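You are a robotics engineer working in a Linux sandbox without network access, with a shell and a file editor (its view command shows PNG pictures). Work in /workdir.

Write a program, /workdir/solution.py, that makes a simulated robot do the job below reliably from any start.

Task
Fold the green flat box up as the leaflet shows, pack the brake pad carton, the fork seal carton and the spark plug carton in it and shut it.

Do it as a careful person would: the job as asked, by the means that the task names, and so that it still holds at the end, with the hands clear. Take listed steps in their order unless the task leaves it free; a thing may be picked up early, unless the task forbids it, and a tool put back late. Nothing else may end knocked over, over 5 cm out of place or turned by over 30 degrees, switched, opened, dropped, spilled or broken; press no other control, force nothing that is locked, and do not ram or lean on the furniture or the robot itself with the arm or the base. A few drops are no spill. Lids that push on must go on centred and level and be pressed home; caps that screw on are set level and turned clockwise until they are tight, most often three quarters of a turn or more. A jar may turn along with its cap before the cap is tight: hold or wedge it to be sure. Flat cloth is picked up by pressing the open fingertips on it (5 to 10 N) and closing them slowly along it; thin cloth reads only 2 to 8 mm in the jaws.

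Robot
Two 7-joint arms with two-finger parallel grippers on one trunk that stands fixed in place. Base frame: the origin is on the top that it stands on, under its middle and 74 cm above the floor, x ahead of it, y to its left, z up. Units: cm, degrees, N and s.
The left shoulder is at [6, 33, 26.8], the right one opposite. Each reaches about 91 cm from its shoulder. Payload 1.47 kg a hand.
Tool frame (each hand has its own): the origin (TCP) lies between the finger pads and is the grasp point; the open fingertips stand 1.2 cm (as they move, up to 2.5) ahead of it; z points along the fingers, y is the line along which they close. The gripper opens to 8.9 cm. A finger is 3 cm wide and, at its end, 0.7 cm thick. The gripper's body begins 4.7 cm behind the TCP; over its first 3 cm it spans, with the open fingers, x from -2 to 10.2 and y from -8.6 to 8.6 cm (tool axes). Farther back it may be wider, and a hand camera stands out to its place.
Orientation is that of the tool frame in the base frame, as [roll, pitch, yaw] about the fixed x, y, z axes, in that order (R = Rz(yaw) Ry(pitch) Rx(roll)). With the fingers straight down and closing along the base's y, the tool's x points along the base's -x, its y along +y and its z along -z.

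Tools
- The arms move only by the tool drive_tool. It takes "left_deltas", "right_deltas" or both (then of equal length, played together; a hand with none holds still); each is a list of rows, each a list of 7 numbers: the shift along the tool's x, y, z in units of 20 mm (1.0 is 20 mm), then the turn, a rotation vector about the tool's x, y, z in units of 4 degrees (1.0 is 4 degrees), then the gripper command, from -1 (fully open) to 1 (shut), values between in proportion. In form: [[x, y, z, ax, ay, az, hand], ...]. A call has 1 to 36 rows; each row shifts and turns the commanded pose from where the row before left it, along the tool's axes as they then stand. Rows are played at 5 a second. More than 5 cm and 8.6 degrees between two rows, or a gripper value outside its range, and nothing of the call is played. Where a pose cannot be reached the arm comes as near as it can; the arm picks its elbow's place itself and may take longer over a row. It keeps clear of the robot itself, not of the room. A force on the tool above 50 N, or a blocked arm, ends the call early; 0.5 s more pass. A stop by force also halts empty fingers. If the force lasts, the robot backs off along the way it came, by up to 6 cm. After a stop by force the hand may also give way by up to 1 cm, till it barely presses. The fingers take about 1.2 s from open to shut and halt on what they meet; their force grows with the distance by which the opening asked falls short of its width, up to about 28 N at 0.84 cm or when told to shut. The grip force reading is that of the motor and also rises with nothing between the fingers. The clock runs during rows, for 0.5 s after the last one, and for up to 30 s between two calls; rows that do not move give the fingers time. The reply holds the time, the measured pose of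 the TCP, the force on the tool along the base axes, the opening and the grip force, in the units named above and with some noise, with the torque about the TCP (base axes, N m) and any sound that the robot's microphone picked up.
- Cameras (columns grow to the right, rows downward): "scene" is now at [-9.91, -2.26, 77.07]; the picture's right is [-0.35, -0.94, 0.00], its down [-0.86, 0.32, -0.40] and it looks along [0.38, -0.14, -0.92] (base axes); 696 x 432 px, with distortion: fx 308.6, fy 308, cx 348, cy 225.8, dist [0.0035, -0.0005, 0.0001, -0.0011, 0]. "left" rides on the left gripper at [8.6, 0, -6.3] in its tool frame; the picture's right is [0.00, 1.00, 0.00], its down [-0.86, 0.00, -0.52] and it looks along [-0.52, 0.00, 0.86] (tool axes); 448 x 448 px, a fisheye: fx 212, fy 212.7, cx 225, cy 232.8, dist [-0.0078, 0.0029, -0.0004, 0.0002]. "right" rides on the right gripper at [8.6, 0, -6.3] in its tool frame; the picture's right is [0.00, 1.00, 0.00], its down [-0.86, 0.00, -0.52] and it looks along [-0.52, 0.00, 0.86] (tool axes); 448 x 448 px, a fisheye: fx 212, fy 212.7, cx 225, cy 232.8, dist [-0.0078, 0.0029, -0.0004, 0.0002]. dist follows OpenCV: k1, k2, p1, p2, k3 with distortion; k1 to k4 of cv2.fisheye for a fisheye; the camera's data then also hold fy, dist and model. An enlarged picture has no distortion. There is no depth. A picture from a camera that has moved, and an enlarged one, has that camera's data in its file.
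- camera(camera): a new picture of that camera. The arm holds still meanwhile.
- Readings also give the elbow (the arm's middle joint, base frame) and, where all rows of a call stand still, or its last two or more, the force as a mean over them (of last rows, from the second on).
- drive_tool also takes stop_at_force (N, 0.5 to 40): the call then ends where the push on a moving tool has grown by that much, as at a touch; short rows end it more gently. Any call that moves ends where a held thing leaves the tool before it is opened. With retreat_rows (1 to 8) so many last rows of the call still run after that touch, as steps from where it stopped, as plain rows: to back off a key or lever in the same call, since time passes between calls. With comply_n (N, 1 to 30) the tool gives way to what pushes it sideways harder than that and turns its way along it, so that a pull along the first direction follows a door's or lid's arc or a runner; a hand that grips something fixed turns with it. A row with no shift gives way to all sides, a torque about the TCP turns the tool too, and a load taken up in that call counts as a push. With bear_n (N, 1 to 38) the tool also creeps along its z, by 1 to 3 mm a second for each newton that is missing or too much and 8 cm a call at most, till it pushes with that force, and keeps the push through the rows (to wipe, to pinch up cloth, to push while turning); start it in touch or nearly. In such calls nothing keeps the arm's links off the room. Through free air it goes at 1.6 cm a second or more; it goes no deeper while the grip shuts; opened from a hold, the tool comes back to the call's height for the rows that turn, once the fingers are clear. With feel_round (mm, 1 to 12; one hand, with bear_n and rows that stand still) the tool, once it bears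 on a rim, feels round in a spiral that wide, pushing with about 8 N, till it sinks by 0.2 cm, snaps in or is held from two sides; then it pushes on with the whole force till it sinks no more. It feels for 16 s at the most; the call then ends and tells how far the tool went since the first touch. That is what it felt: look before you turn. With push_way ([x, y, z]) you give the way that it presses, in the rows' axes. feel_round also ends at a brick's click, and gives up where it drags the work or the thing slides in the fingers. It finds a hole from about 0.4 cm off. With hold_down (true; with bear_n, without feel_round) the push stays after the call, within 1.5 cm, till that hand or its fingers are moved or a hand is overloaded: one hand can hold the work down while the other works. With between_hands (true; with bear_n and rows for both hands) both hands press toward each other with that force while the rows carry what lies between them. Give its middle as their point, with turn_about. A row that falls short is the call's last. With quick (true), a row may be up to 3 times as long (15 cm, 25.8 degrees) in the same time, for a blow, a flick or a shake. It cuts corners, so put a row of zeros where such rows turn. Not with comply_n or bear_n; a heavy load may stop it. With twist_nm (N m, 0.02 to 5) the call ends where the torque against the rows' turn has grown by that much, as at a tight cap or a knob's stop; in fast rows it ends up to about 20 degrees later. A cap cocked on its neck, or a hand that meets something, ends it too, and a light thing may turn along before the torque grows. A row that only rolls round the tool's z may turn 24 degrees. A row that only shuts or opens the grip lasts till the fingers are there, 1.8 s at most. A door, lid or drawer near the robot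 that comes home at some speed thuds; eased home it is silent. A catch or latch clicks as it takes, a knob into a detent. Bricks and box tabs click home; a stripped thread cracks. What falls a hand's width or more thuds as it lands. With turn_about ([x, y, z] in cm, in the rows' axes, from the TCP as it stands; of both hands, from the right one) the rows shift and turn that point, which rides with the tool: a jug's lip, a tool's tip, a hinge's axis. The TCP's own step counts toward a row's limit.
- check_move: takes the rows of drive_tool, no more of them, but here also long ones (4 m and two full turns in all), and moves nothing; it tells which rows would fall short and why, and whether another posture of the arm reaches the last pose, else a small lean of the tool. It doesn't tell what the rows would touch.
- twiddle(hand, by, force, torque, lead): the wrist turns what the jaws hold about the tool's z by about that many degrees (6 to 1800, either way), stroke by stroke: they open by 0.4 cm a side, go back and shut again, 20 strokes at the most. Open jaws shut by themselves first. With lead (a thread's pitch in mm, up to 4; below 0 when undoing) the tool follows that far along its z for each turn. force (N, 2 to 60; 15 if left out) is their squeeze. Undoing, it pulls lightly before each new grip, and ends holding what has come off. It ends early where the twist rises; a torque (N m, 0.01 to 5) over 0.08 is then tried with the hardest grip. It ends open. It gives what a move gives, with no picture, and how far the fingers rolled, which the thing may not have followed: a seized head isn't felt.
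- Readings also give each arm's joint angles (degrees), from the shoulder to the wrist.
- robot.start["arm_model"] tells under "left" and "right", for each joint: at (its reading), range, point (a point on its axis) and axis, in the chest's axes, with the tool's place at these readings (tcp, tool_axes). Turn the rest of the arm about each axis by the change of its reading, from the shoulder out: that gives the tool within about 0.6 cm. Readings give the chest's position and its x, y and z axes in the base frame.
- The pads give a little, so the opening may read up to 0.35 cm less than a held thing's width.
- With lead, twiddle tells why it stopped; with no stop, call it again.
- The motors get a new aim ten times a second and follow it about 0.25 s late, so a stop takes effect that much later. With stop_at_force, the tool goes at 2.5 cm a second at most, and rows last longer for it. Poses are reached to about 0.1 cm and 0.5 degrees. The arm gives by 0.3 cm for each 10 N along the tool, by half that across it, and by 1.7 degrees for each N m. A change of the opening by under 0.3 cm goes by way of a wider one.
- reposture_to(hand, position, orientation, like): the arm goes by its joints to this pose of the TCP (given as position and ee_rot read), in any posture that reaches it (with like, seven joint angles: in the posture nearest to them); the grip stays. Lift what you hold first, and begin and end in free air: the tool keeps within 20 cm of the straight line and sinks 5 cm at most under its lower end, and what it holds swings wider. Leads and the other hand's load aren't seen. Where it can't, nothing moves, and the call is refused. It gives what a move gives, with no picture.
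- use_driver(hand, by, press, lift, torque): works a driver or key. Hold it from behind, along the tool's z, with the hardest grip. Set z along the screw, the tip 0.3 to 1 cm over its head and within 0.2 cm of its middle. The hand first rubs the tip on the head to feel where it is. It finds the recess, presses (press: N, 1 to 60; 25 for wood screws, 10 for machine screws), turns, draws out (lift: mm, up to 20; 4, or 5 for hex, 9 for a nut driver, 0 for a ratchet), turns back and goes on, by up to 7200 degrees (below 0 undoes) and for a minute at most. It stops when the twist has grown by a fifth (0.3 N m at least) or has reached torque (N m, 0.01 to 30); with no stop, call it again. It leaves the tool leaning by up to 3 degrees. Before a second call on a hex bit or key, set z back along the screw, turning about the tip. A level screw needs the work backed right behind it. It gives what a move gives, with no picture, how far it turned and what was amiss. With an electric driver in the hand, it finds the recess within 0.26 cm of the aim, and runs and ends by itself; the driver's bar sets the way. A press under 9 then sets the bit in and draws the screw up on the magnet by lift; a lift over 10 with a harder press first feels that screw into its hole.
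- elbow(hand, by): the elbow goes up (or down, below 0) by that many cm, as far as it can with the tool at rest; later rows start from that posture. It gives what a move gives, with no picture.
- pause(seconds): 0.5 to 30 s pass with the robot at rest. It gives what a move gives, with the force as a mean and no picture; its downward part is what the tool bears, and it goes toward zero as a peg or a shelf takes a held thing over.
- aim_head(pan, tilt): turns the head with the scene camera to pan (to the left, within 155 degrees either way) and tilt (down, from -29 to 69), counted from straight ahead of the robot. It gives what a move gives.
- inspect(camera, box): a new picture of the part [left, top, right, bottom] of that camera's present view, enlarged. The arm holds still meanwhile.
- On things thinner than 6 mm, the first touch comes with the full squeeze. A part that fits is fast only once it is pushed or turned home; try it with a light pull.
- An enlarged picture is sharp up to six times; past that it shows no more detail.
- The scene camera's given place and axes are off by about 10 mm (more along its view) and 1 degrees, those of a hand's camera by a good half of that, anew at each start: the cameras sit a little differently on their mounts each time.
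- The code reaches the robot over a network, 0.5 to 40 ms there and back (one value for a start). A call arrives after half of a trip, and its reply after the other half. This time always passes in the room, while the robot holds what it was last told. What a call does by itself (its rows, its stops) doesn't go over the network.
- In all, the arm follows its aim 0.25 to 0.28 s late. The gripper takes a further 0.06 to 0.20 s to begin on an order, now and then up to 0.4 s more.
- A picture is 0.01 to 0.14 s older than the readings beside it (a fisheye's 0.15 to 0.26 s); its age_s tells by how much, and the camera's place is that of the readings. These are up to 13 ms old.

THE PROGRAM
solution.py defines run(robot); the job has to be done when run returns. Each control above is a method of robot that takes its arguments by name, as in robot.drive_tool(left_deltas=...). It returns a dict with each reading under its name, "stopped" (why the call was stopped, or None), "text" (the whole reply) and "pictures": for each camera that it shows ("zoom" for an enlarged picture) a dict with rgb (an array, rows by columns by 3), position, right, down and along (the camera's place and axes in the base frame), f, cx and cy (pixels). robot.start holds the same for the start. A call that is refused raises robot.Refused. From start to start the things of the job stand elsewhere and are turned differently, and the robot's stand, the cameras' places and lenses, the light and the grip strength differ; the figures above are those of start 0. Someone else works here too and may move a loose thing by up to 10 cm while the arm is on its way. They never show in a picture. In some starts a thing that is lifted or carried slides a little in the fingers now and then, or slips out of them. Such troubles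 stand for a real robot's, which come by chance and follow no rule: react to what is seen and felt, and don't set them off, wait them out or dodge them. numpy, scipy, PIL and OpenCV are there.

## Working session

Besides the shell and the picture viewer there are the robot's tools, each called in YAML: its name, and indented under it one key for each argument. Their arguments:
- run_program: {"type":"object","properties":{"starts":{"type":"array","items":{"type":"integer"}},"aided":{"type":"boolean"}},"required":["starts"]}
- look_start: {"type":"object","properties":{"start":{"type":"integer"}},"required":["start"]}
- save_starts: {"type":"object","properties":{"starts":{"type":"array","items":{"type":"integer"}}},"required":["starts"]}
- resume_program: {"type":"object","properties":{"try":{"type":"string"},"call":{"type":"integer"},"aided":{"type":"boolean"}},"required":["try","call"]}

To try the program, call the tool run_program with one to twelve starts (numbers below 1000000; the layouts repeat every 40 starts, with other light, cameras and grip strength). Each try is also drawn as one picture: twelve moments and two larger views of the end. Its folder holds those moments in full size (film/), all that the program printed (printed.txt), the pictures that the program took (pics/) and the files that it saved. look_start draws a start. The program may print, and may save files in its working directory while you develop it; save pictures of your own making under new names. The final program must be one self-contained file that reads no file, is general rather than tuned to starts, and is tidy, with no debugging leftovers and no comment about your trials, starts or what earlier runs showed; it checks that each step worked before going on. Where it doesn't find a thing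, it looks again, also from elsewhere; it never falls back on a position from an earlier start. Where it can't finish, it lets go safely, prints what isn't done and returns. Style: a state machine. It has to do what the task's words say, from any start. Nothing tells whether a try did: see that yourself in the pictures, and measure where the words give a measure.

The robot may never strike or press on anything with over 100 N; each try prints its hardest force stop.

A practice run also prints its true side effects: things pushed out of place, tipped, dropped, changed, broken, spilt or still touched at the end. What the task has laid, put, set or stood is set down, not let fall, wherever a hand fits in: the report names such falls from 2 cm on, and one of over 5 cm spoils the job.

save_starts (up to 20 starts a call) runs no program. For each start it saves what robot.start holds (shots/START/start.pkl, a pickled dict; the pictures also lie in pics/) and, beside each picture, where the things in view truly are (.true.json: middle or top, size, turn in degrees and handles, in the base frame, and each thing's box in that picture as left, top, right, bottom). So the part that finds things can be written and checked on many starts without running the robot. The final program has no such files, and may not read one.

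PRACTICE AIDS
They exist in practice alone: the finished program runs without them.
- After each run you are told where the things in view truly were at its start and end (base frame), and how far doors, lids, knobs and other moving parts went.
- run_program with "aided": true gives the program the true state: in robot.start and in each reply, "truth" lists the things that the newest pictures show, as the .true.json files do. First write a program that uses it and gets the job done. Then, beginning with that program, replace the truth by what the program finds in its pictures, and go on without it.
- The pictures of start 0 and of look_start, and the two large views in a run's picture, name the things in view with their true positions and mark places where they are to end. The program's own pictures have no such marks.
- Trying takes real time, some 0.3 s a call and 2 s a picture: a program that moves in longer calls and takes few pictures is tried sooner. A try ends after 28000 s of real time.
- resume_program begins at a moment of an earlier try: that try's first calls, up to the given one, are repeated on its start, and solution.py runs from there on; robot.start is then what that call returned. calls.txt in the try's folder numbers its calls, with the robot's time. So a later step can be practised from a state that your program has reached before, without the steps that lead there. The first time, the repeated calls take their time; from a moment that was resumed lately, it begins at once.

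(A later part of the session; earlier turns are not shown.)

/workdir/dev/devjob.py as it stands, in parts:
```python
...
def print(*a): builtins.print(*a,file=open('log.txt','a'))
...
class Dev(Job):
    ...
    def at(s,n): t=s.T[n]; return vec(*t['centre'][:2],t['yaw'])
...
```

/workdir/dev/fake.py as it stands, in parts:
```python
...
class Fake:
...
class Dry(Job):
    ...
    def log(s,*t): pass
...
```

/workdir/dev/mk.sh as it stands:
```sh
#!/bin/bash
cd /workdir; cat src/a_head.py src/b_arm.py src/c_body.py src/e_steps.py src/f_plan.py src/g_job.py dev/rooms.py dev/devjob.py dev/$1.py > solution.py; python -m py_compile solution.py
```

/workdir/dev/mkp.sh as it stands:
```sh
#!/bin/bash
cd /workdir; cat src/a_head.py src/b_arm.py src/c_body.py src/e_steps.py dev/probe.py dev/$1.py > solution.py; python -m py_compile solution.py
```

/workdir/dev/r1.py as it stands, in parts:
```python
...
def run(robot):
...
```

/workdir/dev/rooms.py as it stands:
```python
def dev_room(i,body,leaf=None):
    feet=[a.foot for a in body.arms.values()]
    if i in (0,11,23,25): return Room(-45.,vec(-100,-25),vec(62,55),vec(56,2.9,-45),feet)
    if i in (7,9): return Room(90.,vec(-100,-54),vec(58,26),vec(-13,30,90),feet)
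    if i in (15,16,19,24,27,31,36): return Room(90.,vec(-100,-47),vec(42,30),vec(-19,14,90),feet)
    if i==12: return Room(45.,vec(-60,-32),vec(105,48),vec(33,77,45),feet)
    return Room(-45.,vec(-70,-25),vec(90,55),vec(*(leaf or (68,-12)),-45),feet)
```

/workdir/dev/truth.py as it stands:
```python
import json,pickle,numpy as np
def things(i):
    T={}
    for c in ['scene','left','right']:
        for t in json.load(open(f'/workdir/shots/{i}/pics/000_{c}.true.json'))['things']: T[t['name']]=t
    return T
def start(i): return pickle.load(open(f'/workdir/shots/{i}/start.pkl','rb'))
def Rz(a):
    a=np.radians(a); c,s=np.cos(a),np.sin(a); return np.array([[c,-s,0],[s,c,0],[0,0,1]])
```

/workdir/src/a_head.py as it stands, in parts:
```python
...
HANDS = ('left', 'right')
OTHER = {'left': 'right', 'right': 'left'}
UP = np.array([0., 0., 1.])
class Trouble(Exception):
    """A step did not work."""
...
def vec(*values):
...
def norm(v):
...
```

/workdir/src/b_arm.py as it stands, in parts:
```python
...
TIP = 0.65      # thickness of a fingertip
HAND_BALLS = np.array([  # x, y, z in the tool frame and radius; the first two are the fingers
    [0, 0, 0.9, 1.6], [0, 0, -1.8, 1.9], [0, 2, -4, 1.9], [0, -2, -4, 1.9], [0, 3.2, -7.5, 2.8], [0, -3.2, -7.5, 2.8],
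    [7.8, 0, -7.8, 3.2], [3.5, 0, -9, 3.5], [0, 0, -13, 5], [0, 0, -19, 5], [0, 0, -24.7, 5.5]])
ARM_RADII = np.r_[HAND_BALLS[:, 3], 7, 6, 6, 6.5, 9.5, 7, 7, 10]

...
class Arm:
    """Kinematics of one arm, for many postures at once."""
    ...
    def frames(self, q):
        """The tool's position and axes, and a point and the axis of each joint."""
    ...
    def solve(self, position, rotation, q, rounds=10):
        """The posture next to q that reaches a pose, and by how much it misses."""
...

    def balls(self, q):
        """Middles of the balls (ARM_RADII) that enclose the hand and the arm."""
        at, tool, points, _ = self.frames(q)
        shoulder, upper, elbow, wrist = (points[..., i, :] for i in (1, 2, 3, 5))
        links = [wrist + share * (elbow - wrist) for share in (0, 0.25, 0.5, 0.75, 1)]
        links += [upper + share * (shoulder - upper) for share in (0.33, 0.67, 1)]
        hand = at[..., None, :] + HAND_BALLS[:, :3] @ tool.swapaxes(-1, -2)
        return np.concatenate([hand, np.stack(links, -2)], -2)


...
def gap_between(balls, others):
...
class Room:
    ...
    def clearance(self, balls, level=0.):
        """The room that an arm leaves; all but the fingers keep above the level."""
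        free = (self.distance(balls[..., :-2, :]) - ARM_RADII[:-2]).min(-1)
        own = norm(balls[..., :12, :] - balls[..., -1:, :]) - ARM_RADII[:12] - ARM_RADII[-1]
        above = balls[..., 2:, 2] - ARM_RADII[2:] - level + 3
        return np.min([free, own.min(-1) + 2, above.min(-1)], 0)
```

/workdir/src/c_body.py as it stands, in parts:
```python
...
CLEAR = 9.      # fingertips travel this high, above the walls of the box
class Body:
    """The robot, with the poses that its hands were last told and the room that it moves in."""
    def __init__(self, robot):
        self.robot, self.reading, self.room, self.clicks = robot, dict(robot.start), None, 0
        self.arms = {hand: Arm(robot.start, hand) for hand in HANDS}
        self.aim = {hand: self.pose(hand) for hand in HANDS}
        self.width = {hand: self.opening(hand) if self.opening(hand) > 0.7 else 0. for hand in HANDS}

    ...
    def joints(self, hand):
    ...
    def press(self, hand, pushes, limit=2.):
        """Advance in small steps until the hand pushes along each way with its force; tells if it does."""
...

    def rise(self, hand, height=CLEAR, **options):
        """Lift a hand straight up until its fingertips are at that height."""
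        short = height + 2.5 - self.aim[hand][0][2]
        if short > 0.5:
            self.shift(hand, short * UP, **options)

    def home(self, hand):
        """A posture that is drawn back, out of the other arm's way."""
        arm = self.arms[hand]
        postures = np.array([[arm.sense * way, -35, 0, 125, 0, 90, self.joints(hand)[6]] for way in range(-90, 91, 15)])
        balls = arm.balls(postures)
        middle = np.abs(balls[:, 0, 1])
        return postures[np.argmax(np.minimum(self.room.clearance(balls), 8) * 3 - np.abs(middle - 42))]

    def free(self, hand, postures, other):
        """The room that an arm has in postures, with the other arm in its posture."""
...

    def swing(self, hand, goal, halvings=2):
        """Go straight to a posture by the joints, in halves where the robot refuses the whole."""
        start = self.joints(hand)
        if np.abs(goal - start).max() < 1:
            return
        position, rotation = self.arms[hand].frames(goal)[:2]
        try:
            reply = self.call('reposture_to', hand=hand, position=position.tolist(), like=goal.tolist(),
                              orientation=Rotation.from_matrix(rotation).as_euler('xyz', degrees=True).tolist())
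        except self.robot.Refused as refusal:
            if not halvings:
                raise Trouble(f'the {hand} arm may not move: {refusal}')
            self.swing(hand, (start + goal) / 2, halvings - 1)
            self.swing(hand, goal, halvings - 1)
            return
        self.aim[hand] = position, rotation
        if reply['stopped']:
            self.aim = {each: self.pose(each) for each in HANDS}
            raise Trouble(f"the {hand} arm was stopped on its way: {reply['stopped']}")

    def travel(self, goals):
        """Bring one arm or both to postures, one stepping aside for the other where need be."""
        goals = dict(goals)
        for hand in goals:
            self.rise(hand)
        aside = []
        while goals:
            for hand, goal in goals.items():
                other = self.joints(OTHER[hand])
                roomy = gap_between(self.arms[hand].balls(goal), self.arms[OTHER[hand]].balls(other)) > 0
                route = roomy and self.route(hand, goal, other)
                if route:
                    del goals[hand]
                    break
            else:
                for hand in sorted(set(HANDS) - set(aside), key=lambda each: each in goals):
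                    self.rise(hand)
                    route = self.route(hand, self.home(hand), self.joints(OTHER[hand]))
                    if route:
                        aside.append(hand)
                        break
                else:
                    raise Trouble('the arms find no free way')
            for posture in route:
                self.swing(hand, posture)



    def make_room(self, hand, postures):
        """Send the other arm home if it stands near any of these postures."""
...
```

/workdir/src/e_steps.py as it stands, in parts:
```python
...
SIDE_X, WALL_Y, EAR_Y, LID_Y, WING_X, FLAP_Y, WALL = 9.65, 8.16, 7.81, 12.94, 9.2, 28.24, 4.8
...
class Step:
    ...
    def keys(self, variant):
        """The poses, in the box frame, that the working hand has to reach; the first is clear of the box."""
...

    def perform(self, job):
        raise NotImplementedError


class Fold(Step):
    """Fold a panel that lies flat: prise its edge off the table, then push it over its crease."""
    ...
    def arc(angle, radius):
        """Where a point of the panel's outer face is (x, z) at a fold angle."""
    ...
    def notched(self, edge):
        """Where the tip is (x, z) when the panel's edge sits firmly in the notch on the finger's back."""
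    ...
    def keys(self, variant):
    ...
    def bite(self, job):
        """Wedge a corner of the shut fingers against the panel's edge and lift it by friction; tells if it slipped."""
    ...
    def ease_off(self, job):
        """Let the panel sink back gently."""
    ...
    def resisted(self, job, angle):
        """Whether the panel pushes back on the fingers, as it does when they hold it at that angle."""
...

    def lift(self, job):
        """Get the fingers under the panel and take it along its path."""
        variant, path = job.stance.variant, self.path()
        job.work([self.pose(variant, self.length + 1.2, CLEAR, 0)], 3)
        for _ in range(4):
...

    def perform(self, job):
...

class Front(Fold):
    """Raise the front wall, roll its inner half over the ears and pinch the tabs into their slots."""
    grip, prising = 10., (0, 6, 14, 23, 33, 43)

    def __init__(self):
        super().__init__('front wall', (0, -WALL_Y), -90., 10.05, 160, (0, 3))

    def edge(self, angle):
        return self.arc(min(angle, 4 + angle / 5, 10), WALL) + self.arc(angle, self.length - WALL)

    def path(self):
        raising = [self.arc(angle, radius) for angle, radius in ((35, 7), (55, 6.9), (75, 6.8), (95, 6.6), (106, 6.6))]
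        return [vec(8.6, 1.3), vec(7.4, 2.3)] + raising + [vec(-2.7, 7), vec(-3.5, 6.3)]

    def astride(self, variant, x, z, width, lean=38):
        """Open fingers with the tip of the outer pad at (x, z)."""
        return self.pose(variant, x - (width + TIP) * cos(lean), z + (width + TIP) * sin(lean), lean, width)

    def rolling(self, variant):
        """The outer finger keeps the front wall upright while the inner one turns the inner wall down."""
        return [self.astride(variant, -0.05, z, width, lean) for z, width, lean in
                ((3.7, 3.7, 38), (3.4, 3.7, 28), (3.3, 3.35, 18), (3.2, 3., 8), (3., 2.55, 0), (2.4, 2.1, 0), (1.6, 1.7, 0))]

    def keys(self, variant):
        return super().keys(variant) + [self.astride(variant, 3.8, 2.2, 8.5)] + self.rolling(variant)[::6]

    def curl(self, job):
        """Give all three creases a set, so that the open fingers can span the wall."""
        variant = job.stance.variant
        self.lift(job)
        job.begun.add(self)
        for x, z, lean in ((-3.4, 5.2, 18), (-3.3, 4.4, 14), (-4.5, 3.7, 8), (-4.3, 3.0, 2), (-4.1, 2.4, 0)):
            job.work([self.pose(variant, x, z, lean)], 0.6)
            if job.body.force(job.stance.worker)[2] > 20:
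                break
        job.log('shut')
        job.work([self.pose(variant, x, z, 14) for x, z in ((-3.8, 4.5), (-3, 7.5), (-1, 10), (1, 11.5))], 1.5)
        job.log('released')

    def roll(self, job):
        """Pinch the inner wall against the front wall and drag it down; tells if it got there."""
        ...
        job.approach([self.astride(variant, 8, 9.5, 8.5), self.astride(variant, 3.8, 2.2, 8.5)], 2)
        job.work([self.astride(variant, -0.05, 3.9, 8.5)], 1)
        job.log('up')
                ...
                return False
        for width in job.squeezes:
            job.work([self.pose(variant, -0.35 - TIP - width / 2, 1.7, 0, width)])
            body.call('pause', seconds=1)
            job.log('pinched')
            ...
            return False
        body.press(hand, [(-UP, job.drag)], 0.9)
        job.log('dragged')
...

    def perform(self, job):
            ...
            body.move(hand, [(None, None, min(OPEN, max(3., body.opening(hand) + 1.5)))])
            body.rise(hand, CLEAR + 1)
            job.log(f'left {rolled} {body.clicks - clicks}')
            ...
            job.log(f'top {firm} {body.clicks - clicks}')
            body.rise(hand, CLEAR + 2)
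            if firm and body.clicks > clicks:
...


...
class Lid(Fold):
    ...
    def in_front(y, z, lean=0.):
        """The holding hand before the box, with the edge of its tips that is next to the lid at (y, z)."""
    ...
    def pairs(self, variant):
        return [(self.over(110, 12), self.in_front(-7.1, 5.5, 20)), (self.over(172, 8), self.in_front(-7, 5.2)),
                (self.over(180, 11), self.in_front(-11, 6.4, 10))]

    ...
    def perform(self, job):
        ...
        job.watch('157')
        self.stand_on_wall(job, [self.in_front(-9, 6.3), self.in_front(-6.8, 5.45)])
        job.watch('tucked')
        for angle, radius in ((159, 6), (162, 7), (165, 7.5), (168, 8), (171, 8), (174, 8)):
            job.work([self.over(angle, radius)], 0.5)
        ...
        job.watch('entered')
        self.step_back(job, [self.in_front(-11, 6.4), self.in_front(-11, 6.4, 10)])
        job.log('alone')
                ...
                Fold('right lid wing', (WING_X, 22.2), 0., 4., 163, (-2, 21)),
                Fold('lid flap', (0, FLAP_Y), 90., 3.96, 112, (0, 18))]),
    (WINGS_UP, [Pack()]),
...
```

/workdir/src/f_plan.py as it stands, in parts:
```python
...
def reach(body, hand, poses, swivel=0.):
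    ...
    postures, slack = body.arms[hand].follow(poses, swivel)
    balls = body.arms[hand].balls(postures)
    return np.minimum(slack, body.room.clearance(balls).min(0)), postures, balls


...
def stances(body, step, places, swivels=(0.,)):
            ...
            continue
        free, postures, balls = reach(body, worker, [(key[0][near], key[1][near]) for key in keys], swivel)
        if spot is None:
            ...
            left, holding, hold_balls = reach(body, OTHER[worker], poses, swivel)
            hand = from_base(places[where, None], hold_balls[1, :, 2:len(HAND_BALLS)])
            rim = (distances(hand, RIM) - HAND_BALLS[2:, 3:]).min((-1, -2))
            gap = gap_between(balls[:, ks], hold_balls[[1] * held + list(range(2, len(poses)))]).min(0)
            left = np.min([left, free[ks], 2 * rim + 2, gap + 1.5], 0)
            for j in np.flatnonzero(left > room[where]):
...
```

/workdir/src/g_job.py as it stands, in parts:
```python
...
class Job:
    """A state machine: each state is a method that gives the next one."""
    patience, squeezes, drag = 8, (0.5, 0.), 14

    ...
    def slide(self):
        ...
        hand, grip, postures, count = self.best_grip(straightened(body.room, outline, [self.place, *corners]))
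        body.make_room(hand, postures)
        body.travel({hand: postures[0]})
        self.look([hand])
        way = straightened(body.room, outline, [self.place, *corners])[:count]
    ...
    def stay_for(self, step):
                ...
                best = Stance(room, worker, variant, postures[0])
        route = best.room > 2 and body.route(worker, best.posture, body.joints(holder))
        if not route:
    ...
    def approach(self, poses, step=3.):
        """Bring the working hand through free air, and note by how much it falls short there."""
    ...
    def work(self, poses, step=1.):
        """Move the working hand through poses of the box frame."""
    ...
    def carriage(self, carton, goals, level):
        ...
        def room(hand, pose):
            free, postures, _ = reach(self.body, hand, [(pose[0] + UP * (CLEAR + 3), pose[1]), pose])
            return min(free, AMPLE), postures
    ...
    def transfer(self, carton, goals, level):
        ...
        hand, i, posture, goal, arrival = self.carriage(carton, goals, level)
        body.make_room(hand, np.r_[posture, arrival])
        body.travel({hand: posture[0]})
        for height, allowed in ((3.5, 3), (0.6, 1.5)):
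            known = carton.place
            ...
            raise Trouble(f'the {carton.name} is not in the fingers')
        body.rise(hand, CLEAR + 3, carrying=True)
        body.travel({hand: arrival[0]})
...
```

```bash
cd /workdir; for d in runs/05[2-5]_*; do echo "== $d"; awk '/fold front wall/{f=1} /== fold (left|right|lid|cart)/{f=0} f' $d/log.txt | grep -E "^ *(edge|lost|prised|set|felt|shut|released)" | sed -E 's/ t[0-9]+ [rl] / /; s/H\[[^]]*\] //; s/(L|R)(FE|S|BE)=[0-9-]+ ?//g' | head -10 | cut -c1-100; done 2>/dev/null | head -190
```

```text
== runs/052_start128
== runs/052_start48
== runs/052_start88
== runs/053_start128
 edge tip[ 0.2 -18.9 -0 ] F[ 1 -12 3] w0.0 | d[-0 -0.1] t0 
 prised tip[ 0.1 -15.5 5.4] F[1 -4 1] w0.0 | d[-0.1 0.1] t0 FW=11 IW=14 WT=43
 set tip[ 0.2 -19.7 0.4] F[0 1 -1] w0.0 | d[-0 0] t0 FW=0 IW=1 WT=17
 felt 55 0.2 tip[ 0 -14.4 7 ] F[-0 1 -0] w0.0 | d[-0 0] t0 FW=2
 edge tip[-0.1 -19.2 -0 ] F[-0 -8 2] w0.0 | d[-0 0] t0 FW=-0 WT=19
 prised tip[-0.1 -13.7 5.2] F[-1 -3 0] w0.0 | d[-0 0.5] t0 FW=22 IW=13 WT=55
 set tip[-0.3 -19.8 0.8] F[-0 0 0] w0.0 | d[-0 0.5] t0 FW=5 IW=2 WT=25
 felt 55 -0.0 tip[ 0 -14.4 7 ] F[-1 0 1] w0.0 | d[-0 0.5] t0 FW=7
== runs/053_start48
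 edge tip[ 0.1 -18.8 -0 ] F[1 -9 2] w0.0 | d[0 0] t0 
 lost 55 tip[ 0.1 -15.4 5 ] F[1 -0 -0] w0.0 | d[-0.1 0.1] t0 WT=15
 set tip[-0 -19.8 0.6] F[-0 1 0] w0.0 | d[-0.1 0.1] t0 
 felt 55 -0.1 tip[ 0.1 -14.3 6.9] F[0 -0 1] w0.0 | d[-0.1 0.1] t0 
 edge tip[ 0.1 -19.2 0.2] F[-0 -11 3] w0.0 | d[-0.1 0.1] t0 IW=2 WT=18
 prised tip[ 0.1 -13.9 5.2] F[-0 -3 -1] w0.0 | d[-0.1 0.5] t0 FW=16 IW=13 WT=59
 set tip[ 0.1 -20 0.7] F[-0 0 0] w0.0 | d[-0.1 0.5] t0 FW=1 IW=1 WT=26
 felt 55 -0.1 tip[ 0 -14.1 6.8] F[-0 0 -1] w0.0 | d[-0.1 0.5] t0 FW=3
 edge tip[ 0.1 -18.5 0.2] F[1 -9 5] w0.0 | d[0 0] t0 FW=-0 IW=4 WT=34
 lost 14 tip[ 0 -17.8 1.7] F[2 -2 1] w0.0 | d[-0 -0.3] t0 FW=7 IW=6 WT=41
== runs/053_start88
 edge tip[ 0.1 -18.8 0 ] F[4 -9 5] w0.0 | d[0 0] t0 
 lost 55 tip[ 0.2 -15.4 5.2] F[0 -0 1] w0.0 | d[-0.1 0.1] t0 WT=14
 set tip[ 0.2 -19.9 0.8] F[0 -1 -1] w0.0 | d[-0.1 0.1] t0 
 felt 55 1.9 tip[-0.1 -14.2 6.8] F[1 -1 -1] w0.0 | d[-0.1 0.3] t0 FW=36 IW=9 WT=32
 shut 175 tip[-0.2 -4.3 5.7] F[1 -6 8] w0.0 | d[-0.1 0.3] t0 IW=19 WT=65
 shut 190 tip[-0.3 -4.3 5.1] F[2 -2 13] w0.0 | d[-0.1 0.3] t0 IW=38 WT=62
 shut 203 tip[-0.3 -4.3 4 ] F[-1 1 6] w0.0 | d[-0.1 0.3] t0 IW=33 WT=89
== runs/054_start128
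 edge tip[ 0.1 -18.7 0.1] F[2 -9 2] | d[-0.1 0.2] 
 prised tip[ 0 -17.5 3.9] F[1 -9 2] | d[-0.1 0.3] FW=11 IW=12 WT=13
 set tip[ 0.1 -19.9 0.8] F[-0 1 0] | d[-0.1 0.3] FW=1 IW=0 WT=0
 felt 160 0.2 tip[-0 -5.4 5.9] F[-1 -0 -0] | d[-0.1 0.3] 
 edge tip[-0.2 -18.6 0 ] F[2 -9 2] | d[-0.1 0.3] 
 prised tip[-0.2 -17.3 3.9] F[ 2 -11 4] | d[-0.1 0.3] FW=9 IW=14 WT=15
 set tip[-0.2 -20.2 0.4] F[0 0 -0] | d[-0.1 0.3] FW=0 IW=-0 WT=0
 felt 160 -0.1 tip[0.2 -5.3 5.9] F[-1 1 0] | d[-0.1 0.3] 
 edge tip[-0 -18.6 0.1] F[ 1 -10 5] | d[-0.1 0.3] 
 prised tip[-0 -17.4 3.7] F[ 2 -10 4] | d[-0.2 0.3] FW=8 IW=14 WT=15
== runs/054_start168
== runs/054_start208
 edge tip[-0.1 -18.8 0.1] F[-1 -10 2] | d[0 0.1] 
 prised tip[-0.1 -17.6 3.9] F[ 1 -10 2] | d[-0 0.1] FW=9 IW=14 WT=15
 set tip[ 0 -20.1 0.7] F[-0 -0 0] | d[0 0.1] FW=0 IW=-0 WT=-0
 felt 160 0.1 tip[0 -5.2 5.7] F[-1 0 -0] | d[0 0.1] 
 edge tip[-0 -18.8 0.1] F[ 2 -11 3] | d[0 0.1] 
 prised tip[-0 -17.5 3.8] F[ 1 -10 3] | d[-0 0.1] FW=9 IW=14 WT=15
 set tip[ 0.1 -20.1 0.7] F[-0 -1 0] | d[-0 0.1] FW=0 IW=-0 WT=-0
 felt 160 -0.1 tip[0 -5.2 5.9] F[-1 1 0] | d[-0 0.1] 
 edge tip[-0.1 -18.8 0 ] F[ 2 -10 1] | d[-0 0.1] 
 prised tip[-0.1 -17.5 3.9] F[-1 -10 3] | d[-0 0.1] FW=9 IW=14 WT=15
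== runs/054_start248
 edge tip[-0 -18.8 0.1] F[3 -9 2] | d[-0.1 0 ] 
 prised tip[-0 -17.6 3.9] F[ 3 -10 3] | d[-0 0.1] FW=10 IW=14 WT=14
 set tip[ 0 -20 1] F[0 0 0] | d[-0.1 0 ] FW=0 IW=-0 WT=-0
 felt 160 -0.2 tip[0 -5.3 5.8] F[0 -0 0] | d[-0.1 0 ] 
 edge tip[-0.2 -18.8 0.1] F[1 -8 4] | d[-0.1 0 ] 
 prised tip[-0.2 -17.6 3.8] F[ 0 -10 2] | d[-0.1 0 ] FW=10 IW=13 WT=14
 set tip[-0.1 -19.9 0.7] F[-1 -0 1] | d[-0.1 0 ] FW=0 IW=-0 WT=-0
 felt 160 -0.1 tip[0 -5.3 5.8] F[-0 0 -0] | d[-0.1 0 ] 
 edge tip[-0.1 -18.9 0.1] F[ 2 -10 3] | d[-0.1 0 ] 
 prised tip[-0.1 -17.5 3.8] F[ 3 -10 3] | d[-0.1 0.2] FW=8 IW=14 WT=16
== runs/054_start48
== runs/054_start88
 edge tip[-0 -18.9 0.1] F[2 -9 2] | d[0 0] 
 prised tip[-0.1 -17.6 4 ] F[1 -9 3] | d[-0.1 0 ] FW=10 IW=13 WT=14
 set tip[ 0.1 -20 0.4] F[0 -2 -0] | d[-0.1 0 ] FW=0 IW=-0 WT=-0
 felt 160 -0.1 tip[0.1 -5.4 5.9] F[0 0 -1] | d[0 0] 
 edge tip[-0.2 -18.9 0.1] F[1 -9 3] | d[0 0] 
 prised tip[-0.2 -17.6 3.9] F[ 1 -10 2] | d[-0.1 0 ] FW=9 IW=14 WT=15
 set tip[-0.1 -19.8 0.5] F[0 -1 0] | d[-0.1 0 ] FW=0 IW=-0 WT=-0
 felt 160 0.2 tip[0 -5.4 5.8] F[0 -1 -1] | d[-0.1 0 ] 
 edge tip[-0.2 -18.9 0.1] F[2 -8 3] | d[-0.1 0 ] 
 prised tip[-0.3 -17.6 3.8] F[ 2 -12 3] | d[-0.1 0 ] FW=8 IW=14 WT=15
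== runs/055_start128
== runs/055_start168
== runs/055_start208
 edge tip[ 0 -18.8 0.1] F[ 3 -11 3] | d[0 0] 
 lost 52 tip[ 0.1 -15.6 4.9] F[-0 -0 -0] | d[-0 0.1] WT=14
 set tip[ 0.1 -20.1 0.7] F[1 -0 0] | d[-0.1 0 ] 
 felt 160 -0.2 tip[0.1 -5.2 5.8] F[0 -1 1] | d[-0.1 0 ] 
 edge tip[-0.1 -19.4 0 ] F[1 -9 3] | d[-0.1 0 ] 
 prised tip[-0.1 -15 5 ] F[-1 -3 0] | d[-0.1 0 ] FW=12 IW=12 WT=61
 set tip[-0 -20 0.7] F[-0 -0 -0] | d[-0.1 0 ] FW=-0 IW=1 WT=28
 felt 160 4.5 tip[-0.1 -5.2 6.1] F[-1 1 6] | d[-0.1 0 ] FW=81 IW=12 WT=73
 shut tip[-0.2 -4.6 2.6] F[-3 2 6] | d[-0.1 0 ] FW=85 IW=65 
 released tip[0 -9.9 11.3] F[-0 -0 -0] | d[-0.1 -0 ] FW=45 IW=31 WT=46
== runs/055_start48
 edge tip[-0.1 -18.7 0.1] F[3 -9 3] | d[0 0.1] 
 lost 52 tip[-0.1 -15.4 5.1] F[-0 -0 -0] | d[-0 0.1] WT=14
 set tip[ 0.1 -20.4 0.4] F[1 -1 -0] | d[-0 0.1] 
 felt 160 -0.1 tip[0.1 -5.1 5.7] F[-0 1 0] | d[-0 0.1] WT=19
 edge tip[-0.3 -19.2 0.3] F[ 1 -11 4] | d[-0.1 0 ] WT=22
 prised tip[-0.2 -14.4 5 ] F[0 -3 0] | d[-0 0.1] FW=16 IW=11 WT=62
 set tip[ 0.1 -19.8 0.8] F[-0 -0 -0] | d[-0.1 0 ] FW=1 IW=1 WT=28
 felt 160 4.9 tip[-0.2 -5.3 5.9] F[-2 1 6] | d[-0.1 0 ] FW=77 IW=13 WT=78
 shut tip[-0.4 -4.6 2.7] F[-2 3 7] | d[-0.1 0 ] FW=85 IW=72 WT=68
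 released tip[-0.2 -9.9 11.3] F[0 0 0] | d[0 0] FW=44 IW=34 WT=46
== runs/055_start88
 edge tip[-0.3 -18.9 0.1] F[ 2 -10 5] | d[-0 -0.1] 
 lost 52 tip[-0.2 -15.8 4.9] F[-0 -0 0] | d[0 0] WT=15
 set tip[-0.2 -20 0.8] F[-0 -0 0] | d[-0 -0.1] 
 felt 160 0.1 tip[0.2 -5.2 5.8] F[-0 0 0] | d[-0 -0.1] WT=18
 edge tip[-0.1 -19.5 0.1] F[1 -9 2] | d[-0 -0.1] 
 prised tip[ 0.1 -14.9 4.9] F[-1 -2 0] | d[-0 -0.1] FW=12 IW=12 WT=64
 set tip[ 0 -20 0.7] F[0 0 2] | d[-0 -0.1] FW=-0 IW=1 WT=29
 felt 160 4.2 tip[0 -5.3 6 ] F[-1 -1 4] | d[-0 -0.1] FW=78 IW=12 WT=76
 shut tip[-0.2 -4.6 2.7] F[-3 3 4] | d[-0 -0.1] FW=84 IW=76 WT=61
 released tip[-0 -9.9 11.4] F[1 1 -0] | d[-0 -0.2] FW=44 IW=37 WT=46
```

```bash
cd /workdir; python - <<'E'
def sub(f,a,b,n=1):
    s=open(f).read(); assert s.count(a)>=1,(f,a); open(f,'w').write(s.replace(a,b,n))
s=open('src/e_steps.py').read()
a=s.index('    def lift(self, job):'); b=s.index('    def perform(self, job):\n        variant = job.stance.variant\n        self.lift(job)')
s=s[:a]+'''    def prise(self, job):
        """Leave the panel's edge standing off the table; tells if that seemed to work."""
        slipped = self.bite(job)
        self.ease_off(job)
        return not slipped

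    def sweep(self, job):
        """Get the fingers under the panel and take it along its path."""
        variant, path = job.stance.variant, self.path()
        job.approach([self.pose(variant, self.length + 1.2, 0.9, self.lean)])
        job.log('set')
        job.work([self.pose(variant, self.length + x, z, self.lean) for x, z in ((0.7, 0.3), (-0.4, 0.4))], 0.3)
        job.work([self.pose(variant, *point, self.lean) for point in path[:3]], 0.7)
        job.work([self.pose(variant, *point, self.lean) for point in path[3:]])

    def lift(self, job):
        variant = job.stance.variant
        job.work([self.pose(variant, self.length + 1.2, CLEAR, 0)], 3)
        for _ in range(4):
            if not self.prise(job):
                continue
            self.sweep(job)
            if self.resisted(job, self.angle):
                return
            job.work([self.pose(variant, *self.path()[-1] + [0.5, 2], self.lean), self.pose(variant, 2, CLEAR + 2, self.lean),
                      self.pose(variant, self.length + 2, CLEAR + 2, 0)], 3)
        raise Trouble(f'the {self.name} did not come off the table')

'''+s[b:]
a=s.index('class Front(Fold)'); b=s.index('    def astride')
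s=s[:a]+'''class Front(Fold):
    """Raise the front wall, roll its inner half over the ears and pinch the tabs into their slots."""
    grip, weight, prising, spatula = 10., 18., (0, 6, 14, 23, 33, 43, 48), True

    def __init__(self):
        super().__init__('front wall', (0, -WALL_Y), -90., 10.05, 160, (0, 3))

    def edge(self, angle):
        return self.arc(min(angle, 4 + angle / 10), WALL) + self.arc(angle, self.length - WALL)

    def path(self):
        if self.spatula:
            return [self.arc(angle, 7) for angle in (40, 55, 72, 88, 102)] + [vec(-2.7, 6.9), vec(-3.5, 6)]
        curling = [self.notched(self.edge(angle)) for angle in (20, 32, 44, 56)]
        raising = [self.notched(self.arc(angle, 8.9)) for angle in (45, 58)] + [self.arc(angle, 8) for angle in (72, 86, 100)]
        return curling + raising + [vec(-2.7, 7.8), vec(-3.5, 7), vec(-3.5, 6)]

    def prise(self, job):
        """A second bite is needed before a finger fits well under the edge."""
        if not Fold.prise(self, job):
            return False
        job.log('first')
        return Fold.prise(self, job)

    def scooping(self, variant):
        """The outer finger's pad lifts the inner wall, and with it the front wall."""
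        return ([self.astride(variant, x, z, 7, 34) for x, z in ((11.3, 0.65), (9, 0.65), (8.3, 0.9), (7.6, 1.9), (6.6, 2.9))]
                + [self.astride(variant, *self.arc(angle, 7.1), 4, 34) for angle in (36, 50, 64, 78, 90)])

    def sweep(self, job):
        if not self.spatula:
            return Fold.sweep(self, job)
        variant, scooping = job.stance.variant, self.scooping(job.stance.variant)
        job.approach([self.pose(variant, self.length + 2, 7, 0), self.astride(variant, 11.3, 5, 7, 34), self.astride(variant, 11.3, 1.2, 7, 34)])
        job.log('set')
        for pose in scooping:
            job.work([pose], 0.6)
            job.log('scoop')
        job.work([self.astride(variant, x, z, 4, 34) for x, z in ((3, 7), (6.5, 6.5), (9.5, 9), (12, 11))], 2)
        job.approach([self.pose(variant, x, z, self.lean) for x, z in ((10, 11), (9, 4.5))])
        job.log('again')
        job.work([self.pose(variant, *point, self.lean) for point in self.path()])

'''+s[b:]
s=s.replace("""((3.7, 3.7, 38), (3.4, 3.7, 28), (3.3, 3.35, 18), (3.2, 3., 8), (3., 2.55, 0), (2.4, 2.1, 0), (1.6, 1.7, 0))]""",
"""((4.1, 3.7, 38), (3.4, 3.7, 28), (3.3, 3.35, 18), (3.2, 3., 8), (2.9, 2.55, 0), (2, 2.55, 0), (1.1, 2.55, 0))]""")
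s=s.replace("""        return super().keys(variant) + [self.astride(variant, 3.8, 2.2, 8.5)] + self.rolling(variant)[::6]
""","""        return super().keys(variant) + self.scooping(variant)[::9] + [
            self.pose(variant, -4.3, 3, 2), self.astride(variant, 0, 4.3, 8.5), self.rolling(variant)[-1]]
""")
s=s.replace("job.work([self.astride(variant, -0.05, 3.9, 8.5)], 1)","job.work([self.astride(variant, -0.05, 4.3, 8.5)], 1)")
s=s.replace("""        for width in job.squeezes:
            job.work([self.pose(variant, -0.35 - TIP - width / 2, 1.7, 0, width)])
""","""        job.work([self.astride(variant, 0.1, 1.1, 1.3, 0)])
        for width in job.squeezes:
            job.work([self.pose(variant, -0.35 - TIP - width / 2, 1.1, 0, width)])
""")
s=s.replace("body.press(hand, [(-UP, job.drag)], 0.9)","body.press(hand, [(-UP, job.drag)], 0.8)")
s=s.replace("self.in_front(-6.8, 5.45)])","self.in_front(-6.85, 5.65, 8)])").replace("self.in_front(-7, 5.2))","self.in_front(-7, 5.3, 8))")
s=s.replace("for angle, radius in ((159, 6), (162, 7), (165, 7.5), (168, 8), (171, 8), (174, 8)):","for angle, radius in ((159, 6), (162, 7), (165, 7.5), (168, 8), (171, 8), (173, 8)):")
s=s.replace("[self.in_front(-11, 6.4), self.in_front(-11, 6.4, 10)]","[self.in_front(-11, 6.4, 8)]").replace("self.in_front(-11, 6.4, 10))]","self.in_front(-11, 6.4, 8))]")
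s=s.replace("3.96, 112, (0, 18))","3.96, 106, (0, 18))")
open('src/e_steps.py','w').write(s)
sub('src/g_job.py',"8, (0.5, 0.), 14","8, (0.5, 0.), 19")
sub('src/b_arm.py','''HAND_BALLS = np.array([  # x, y, z in the tool frame and radius; the first two are the fingers
    [0, 0, 0.9, 1.6], [0, 0, -1.8, 1.9], [0, 2, -4, 1.9], [0, -2, -4, 1.9], [0, 3.2, -7.5, 2.8], [0, -3.2, -7.5, 2.8],
    [7.8, 0, -7.8, 3.2], [3.5, 0, -9, 3.5], [0, 0, -13, 5], [0, 0, -19, 5], [0, 0, -24.7, 5.5]])
''','''HAND_BALLS = np.array([  # x, y, z in the tool frame, radius, and share in the opening; the first four are the fingers
    [0, 0, 0.9, 1.6, 0.5], [0, 0, 0.9, 1.6, -0.5], [0, 0, -1.8, 1.9, 0.5], [0, 0, -1.8, 1.9, -0.5],
    [0, 2, -4, 1.9, 0.45], [0, -2, -4, 1.9, -0.45], [0, 3.2, -7.5, 2.8, 0.2], [0, -3.2, -7.5, 2.8, -0.2],
    [7.8, 0, -7.8, 3.2, 0], [3.5, 0, -9, 3.5, 0], [0, 0, -13, 5, 0], [0, 0, -19, 5, 0], [0, 0, -24.7, 5.5, 0]])
''')
sub('src/b_arm.py',"def balls(self, q):","def balls(self, q, width=0.):")
sub('src/b_arm.py',"""        hand = at[..., None, :] + HAND_BALLS[:, :3] @ tool.swapaxes(-1, -2)
""","""        spread = np.multiply.outer(width, np.outer(HAND_BALLS[:, 4], [0, 1, 0]))
        hand = at[..., None, :] + (HAND_BALLS[:, :3] + spread) @ tool.swapaxes(-1, -2)
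""")
sub('src/b_arm.py',"own = norm(balls[..., :12, :] - balls[..., -1:, :]) - ARM_RADII[:12] - ARM_RADII[-1]","own = norm(balls[..., :14, :] - balls[..., -1:, :]) - ARM_RADII[:14] - ARM_RADII[-1]")
sub('src/b_arm.py',"above = balls[..., 2:, 2] - ARM_RADII[2:] - level + 3","above = balls[..., 4:, 2] - ARM_RADII[4:] - level + 3")
sub('src/f_plan.py',"""    balls = body.arms[hand].balls(postures)
""","""    widths = np.reshape([pose[2] for pose in poses], (-1,) + (1,) * (postures.ndim - 2))
    balls = body.arms[hand].balls(postures, widths)
""")
sub('src/f_plan.py',"[(key[0][near], key[1][near]) for key in keys]","[(key[0][near], key[1][near], key[2]) for key in keys]")
sub('src/f_plan.py',"hold_balls[1, :, 2:len(HAND_BALLS)]","hold_balls[1, :, 4:len(HAND_BALLS)]")
sub('src/f_plan.py',"HAND_BALLS[2:, 3:]","HAND_BALLS[4:, 3:4]")
sub('src/g_job.py',"[(pose[0] + UP * (CLEAR + 3), pose[1]), pose]","[(pose[0] + UP * (CLEAR + 3), *pose[1:]), pose]")
E
export OMP_NUM_THREADS=1 OPENBLAS_NUM_THREADS=1; (python dev/tplan.py 8 > /tmp/tp8.txt 2>&1 &  python dev/tplan.py 33 > /tmp/tp33.txt 2>&1; wait); cat /tmp/tp8.txt /tmp/tp33.txt;  FIX=1 python dev/fake.py 8 33
```

```text
start 8 [45.3, -57.2] -42.0 131s 1s
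   -> [ 33. -39. -42.] (7) RS:r2.8
   -> [ 33. -39. -62.] (3) LS:l2.6 RFE:r3.7 LBE:l3.6
   -> [ 42. -27.  28.] (14) LFE:r3.7 RBE:l3.6 FW:r1.5 RLW:r3.7
   -> [ 39. -21.  -2.] (6) LLW:r4.6 LF:l3.7 C:l6.7 L:l5.4
start 33 [48.3, -64.9] -75.0 107s 1s
   -> [ 36. -42. -75.] (9) LS:l3.7 RS:r3.7 RFE:r4.3 RBE:r3.2
   -> [  36.  -18. -135.] (15) LFE:l3.8 LBE:r2.7 FW:r1.5 RLW:r4.1
   -> [  39.  -18. -185.] (7) LLW:r4.0 LF:r5.7 C:l7.7 L:r5.1
clear_way: the arms find no free way
start 8 [ 45. -57. -42.] chart 0s: | done 0 robot 16s calls 7 cpu 1s []
clear_way: the arms find no free way
start 33 [ 48. -65. -75.] chart 0s: f[36. 12.] s[18.  9.] | done 0 robot 44s calls 27 cpu 2s []
```

```bash
cd /workdir; cat > /tmp/dbg.py <<'E'
import sys,os; sys.path.insert(0,'/workdir/dev'); os.environ['FIX']='1'
import fake; from fake import *
old=Body.route
def route(s,hand,goal,other):
    r=old(s,hand,goal,other); a=s.arms[hand]
    print(hand,'from',s.joints(hand),a.frames(s.joints(hand))[0],'to',goal,a.frames(goal)[0],'other',other,s.arms[OTHER[hand]].frames(other)[0],'free',s.free(hand,np.array([s.joints(hand),goal]),other),r and len(r))
    return r
Body.route=route
for i in (8,33):
    r=Fake(i); j=Dry(r); j.i=i; j.run()
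E
OMP_NUM_THREADS=1 python /tmp/dbg.py 2>&1 | cut -c1-260; python -c "
import sys; sys.path.insert(0,'dev'); import truth,numpy as np
s=truth.start(8)
for h in ('left','right'):
  m=s['arm_model'][h]; print(h,m['at']); print(np.array(m['point']).round(1).tolist()); print(np.array(m['axis']).round(2).tolist())"
```

```text
left from [  45.   19.    2.   82.   -0.   78. -133.] [46. -9. 29.] to [  15.  -35.    0.  125.    0.   90. -133.] [34. 25. 37.] other [-73. -15.   2. 124.   0.  71. 108.] [ 19. -71.  28.] free [14.  7.] 1
right from [-73. -15.   2. 124.   0.  71. 108.] [ 19. -71.  28.] to [  10.    1.   -0.  130.   -0.   49. -145.] [ 49. -25.  15.] other [  15.  -35.    0.  125.    0.   90. -133.] [34. 25. 37.] free [14.  7.] 1
left from [  15.  -35.    0.  125.    0.   90. -133.] [34. 25. 37.] to [  15.  -35.    0.  125.    0.   90. -133.] [34. 25. 37.] other [  10.    1.   -0.  131.   -0.   49. -145.] [ 49. -25.  14.] free [7. 7.] 1
right from [  10.    1.   -0.  131.   -0.   49. -145.] [ 49. -25.  14.] to [ -15.  -35.    0.  125.    0.   90. -145.] [ 34. -41.  37.] other [  15.  -35.    0.  125.    0.   90. -133.] [34. 25. 37.] free [ 7. 14.] 1
clear_way: the arms find no free way
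left from [  44.    7.    7.   92.   -1.   81. -129.] [39. -7. 33.] to [  15.  -35.    0.  125.    0.   90. -129.] [34. 25. 37.] other [-76. -15.   4. 124.   1.  72. 108.] [ 19. -71.  28.] free [14.  7.] 1
right from [-76. -15.   4. 124.   1.  72. 108.] [ 19. -71.  28.] to [  3. -26.  -0. 156.   0.  50. 103.] [ 37. -32.  15.] other [  15.  -35.    0.  125.    0.   90. -129.] [34. 25. 37.] free [14.  7.] 1
right from [  3. -26.  -0. 156.   0.  50. 103.] [ 37. -31.  14.] to [ 56.  18.   0. 107.   0.  54. 156.] [36. 12. 15.] other [  15.  -35.    0.  125.    0.   90. -129.] [34. 25. 37.] free [7. 4.] 1
right from [ 56.  21.   0. 109.   0.  50. 156.] [36. 12. 11.] to [-24. -21.  -0. 151.   0.  49.  -3.] [ 36. -46.  15.] other [  15.  -35.    0.  125.    0.   90. -129.] [34. 25. 37.] free [4. 7.] 1
right from [-24. -20.  -0. 152.   0.  48.  -3.] [ 37. -46.  14.] to [ 74.  -0.   0. 131.   0.  49.  95.] [18.  9. 15.] other [  15.  -35.    0.  125.    0.   90. -129.] [34. 25. 37.] free [7. 4.] 1
left from [  15.  -35.    0.  125.    0.   90. -129.] [34. 25. 37.] to [  15.  -35.    0.  125.    0.   90. -129.] [34. 25. 37.] other [ 74.   3.  -0. 133.   0.  43.  95.] [18.  9. 11.] free [7. 7.] 1
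right from [ 74.   3.  -0. 133.   0.  43.  95.] [18.  9. 11.] to [ 22.   6.   0. 124.   0.  50. 130.] [ 49. -16.  15.] other [  15.  -35.    0.  125.    0.   90. -129.] [34. 25. 37.] free [4. 7.] 1
left from [  15.  -35.    0.  125.    0.   90. -129.] [34. 25. 37.] to [  15.  -35.    0.  125.    0.   90. -129.] [34. 25. 37.] other [ 22.   6.   0. 125.   0.  50. 130.] [ 49. -16.  14.] free [7. 7.] 1
right from [ 22.   6.   0. 125.   0.  50. 130.] [ 49. -16.  14.] to [-15. -35.   0. 125.   0.  90. 130.] [ 34. -41.  37.] other [  15.  -35.    0.  125.    0.   90. -129.] [34. 25. 37.] free [ 7. 14.] 1
clear_way: the arms find no free way
left [45.32, 19.36, 1.54, 82.32, -0.51, 78.31, -133.12]
[[6.0, 33.0, 0.0], [6.0, 33.0, 0.0], [12.8, 26.1, 27.6], [16.2, 22.5, 25.9], [40.3, -3.1, 26.6], [40.3, -3.1, 26.6], [45.5, -8.7, 16.9]]
[[0.0, 0.0, -1.0], [0.71, 0.7, 0.0], [-0.23, 0.24, -0.94], [0.73, 0.68, -0.01], [-0.67, 0.71, 0.2], [0.73, 0.68, -0.0], [0.0, 0.0, 1.0]]
right [-73.42, -14.9, 1.61, 123.89, 0.44, 71.01, 108.0]
[[6.0, -33.0, 0.0], [6.0, -33.0, 0.0], [3.8, -25.8, 28.3], [5.4, -30.6, 29.7], [16.3, -63.8, 25.8], [16.3, -63.8, 25.8], [18.6, -71.0, 16.2]]
[[0.0, 0.0, 1.0], [0.96, 0.29, 0.0], [-0.07, 0.25, 0.97], [0.95, 0.31, -0.01], [0.29, -0.9, -0.33], [0.95, 0.31, 0.0], [0.0, 0.0, -1.0]]
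```

```bash
cd /workdir; python - <<'E'
def sub(f,a,b,n=1):
    s=open(f).read(); assert s.count(a)>=1,(f,a); open(f,'w').write(s.replace(a,b,n))
s=open('src/c_body.py').read()
a=s.index('    def home(self'); b=s.index('    def swing(self')
s=s[:a]+'''    def balls(self, hand, postures):
        return self.arms[hand].balls(postures, self.width[hand])

    def refuges(self, hand):
        """Postures that are drawn back towards the arm's foot and clear of the room."""
        postures = np.array([[way, back, 0, elbow, 0, wrist, self.joints(hand)[6]] for way in range(-135, 136, 15)
                             for back, elbow, wrist in ((-35, 125, 90), (-50, 155, 75), (-25, 95, 110))])
        return postures[self.room.clearance(self.balls(hand, postures)) > 3]

    def aside(self, hand, others):
        """The refuges of an arm, first those that are near it and clear of these postures of the other arm."""
        refuges = self.refuges(hand)
        gap = gap_between(self.balls(hand, refuges)[:, None], self.balls(OTHER[hand], others)).min(1)
        return refuges[np.argsort(np.abs(refuges - self.joints(hand)).max(1) / 30 - np.minimum(gap, 12))]

    def free(self, hand, postures, other):
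        """The room that an arm has in postures, with the other arm in its posture."""
        balls = self.balls(hand, postures)
        return np.min([self.room.clearance(balls, self.level), balls[:, :2, 2].min(1) - self.level - 1.5,
                       gap_between(balls, self.balls(OTHER[hand], other)) + 1], 0)

    def route(self, hand, start, goal, other):
        """Postures that lead to the goal past the room and the other arm, or None."""
        arm, ends = self.arms[hand], np.array([start, goal])
        if gap_between(self.balls(hand, goal), self.balls(OTHER[hand], other)) < -2.5:
            return None
        position, rotation = arm.frames(ends)[:2]
        vias = [arm.solve(position + share * (arm.foot - position) * [1, 1, 0] + UP * np.maximum(0, height - position[:, 2:]),
                          rotation, ends)[0] for share in (0, 0.15, 0.35) for height in (self.level + 8, 28, 42)]
        vias += [np.c_[np.repeat(self.refuges(hand)[:, :6], 2, 0), np.tile(ends[:, 6], len(self.refuges(hand)))]]
        vias = np.clip(np.concatenate(vias), arm.low + 3, arm.high - 3)
        nodes = np.r_[ends, vias[self.free(hand, vias, other) > 1.5]]
        need = np.minimum(self.free(hand, nodes, other) - 0.7, 1.5)
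        spans = np.abs((nodes[:, None] - nodes) * [1, 1.5, 1, 1, 0.5, 0.5, 0.4])
        lengths, checked = spans.max(-1) + 0.2 * spans.sum(-1) + 20, set()
        for _ in range(400):
            before, way = dijkstra(lengths, indices=0, return_predecessors=True)[1], [1]
            if before[1] < 0:
                break
            while way[0]:
                way.insert(0, before[way[0]])
            edges = set(zip(way, way[1:])) - checked
            if not edges:
                return list(nodes[way[1:]])
            for a, b in edges:
                checked.add((a, b))
                if self.free(hand, np.linspace(nodes[a], nodes[b], int(lengths[a, b] / 4)), other).min() < min(need[a], need[b]):
                    lengths[a, b] = lengths[b, a] = 0
        return None

    def itineraries(self, goals):
        """Orders in which the arms might go to their goals: at once, or with one or both stepping aside first."""
        for order in itertools.permutations(goals.items()):
            yield order
        for both, rank, hand in itertools.product((False, True), (0, 2, 6), goals):
            other = OTHER[hand]
            way = np.linspace(self.joints(hand), goals[hand], 6)
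            first = [(hand, self.aside(hand, self.joints(other)[None])[0])] * both
            yield (first + [(other, self.aside(other, way)[rank])]
                   + [(each, goals[each]) for each in (hand, other) if each in goals])

'''+s[b:]
a=s.index('    def travel(self')
s=s[:a]+'''    def travel(self, goals):
        """Bring one arm or both to postures."""
        for hand in HANDS:
            self.rise(hand)
        for stops in self.itineraries(goals):
            at, legs = {hand: self.joints(hand) for hand in HANDS}, []
            for hand, goal in stops:
                route = self.route(hand, at[hand], goal, at[OTHER[hand]])
                if route is None:
                    break
                at[hand] = goal
                legs += [(hand, posture) for posture in route]
            else:
                for hand, posture in legs:
                    self.swing(hand, posture)
                return
        raise Trouble('the arms find no free way')

    def enter(self, hand, postures):
        """Bring an arm to the first of some postures, and the other one out of the way of them all."""
        other, goals = OTHER[hand], {hand: postures[0]}
        if gap_between(self.balls(hand, postures), self.balls(other, self.joints(other))).min() < 6:
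            goals[other] = self.aside(other, postures)[0]
        self.travel(goals)
'''
s=s.replace("        self.arms = {hand: Arm","        self.level = 5.5        # how high the box stands\n        self.arms = {hand: Arm")
s=s.replace('''    def rise(self, hand, height=CLEAR, **options):
        """Lift a hand straight up until its fingertips are at that height."""
        short = height + 2.5 - self.aim[hand][0][2]''','''    def rise(self, hand, more=0., **options):
        """Lift a hand straight up until its fingertips are clear of the box, or higher by so much."""
        short = self.level + more + 6 - self.aim[hand][0][2]''')
open('src/c_body.py','w').write(s)
sub('src/e_steps.py',"body.rise(hand, CLEAR + 1)","body.rise(hand, 2)")
sub('src/e_steps.py',"body.rise(hand, CLEAR + 2)","body.rise(hand, 2)")
sub('src/g_job.py',"body.rise(hand, CLEAR + 3, carrying=True)","body.rise(hand, 2, carrying=True)")
sub('src/g_job.py',"""        body.make_room(hand, postures)
        body.travel({hand: postures[0]})
""","""        body.enter(hand, postures)
""")
sub('src/g_job.py',"""        body.make_room(hand, np.r_[posture, arrival])
        body.travel({hand: posture[0]})
""","""        body.enter(hand, np.r_[posture, arrival])
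""")
sub('src/g_job.py',"body.route(worker, best.posture, body.joints(holder))","body.route(worker, body.joints(worker), best.posture, body.joints(holder))")
sub('src/f_plan.py',"""            gap = gap_between(balls[:, ks], hold_balls[[1] * held + list(range(2, len(poses)))]).min(0)
""","""            mine, its = [0, *range(len(keys))], [0] + [1] * held + list(range(2, len(poses)))
            gap = gap_between(balls[mine][:, ks], hold_balls[its]).min(0)
""")
E
export OMP_NUM_THREADS=1 OPENBLAS_NUM_THREADS=1; cat > /tmp/sh.py <<'E'
import sys; sys.path.insert(0,'/workdir/dev')
from fake import *
a=Arm(truth.start(8),'right')
for sh in ((-35, 125, 90), (-50, 155, 75), (-25, 95, 110)):
    b=a.balls(np.array([0,sh[0],0,sh[1],0,sh[2],0.])); print(sh,b[0]-a.foot,b[-4]-a.foot,b[-8]-a.foot)
E
python /tmp/sh.py; FIX=1 python dev/fake.py 8 33
```

```text
(-35, 125, 90) [29.  0. 36.] [-13.   0.  54.] [22.  0. 62.]
(-50, 155, 75) [24.  0. 23.] [-19.  -0.  50.] [16.  0. 48.]
(-25, 95, 110) [30.  0. 49.] [-8.  0. 56.] [22.  0. 75.]
clear_way: the arms find no free way
start 8 [ 45. -57. -42.] chart 0s: | done 0 robot 0s calls 0 cpu 25s []
start 33 [ 48. -65. -75.] chart 0s: f[36. 12.] s[18.  9.] b[33. 27.] ->[ 36. -42. -75.]. LS. RS. RFE RBE ->[  36.  -18. -135.] LFE. LBE. FW. RLW. ->[  39.  -18. -185.] LLW. LF C L. | done 12 robot 612s calls 276 cpu 27s []
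```

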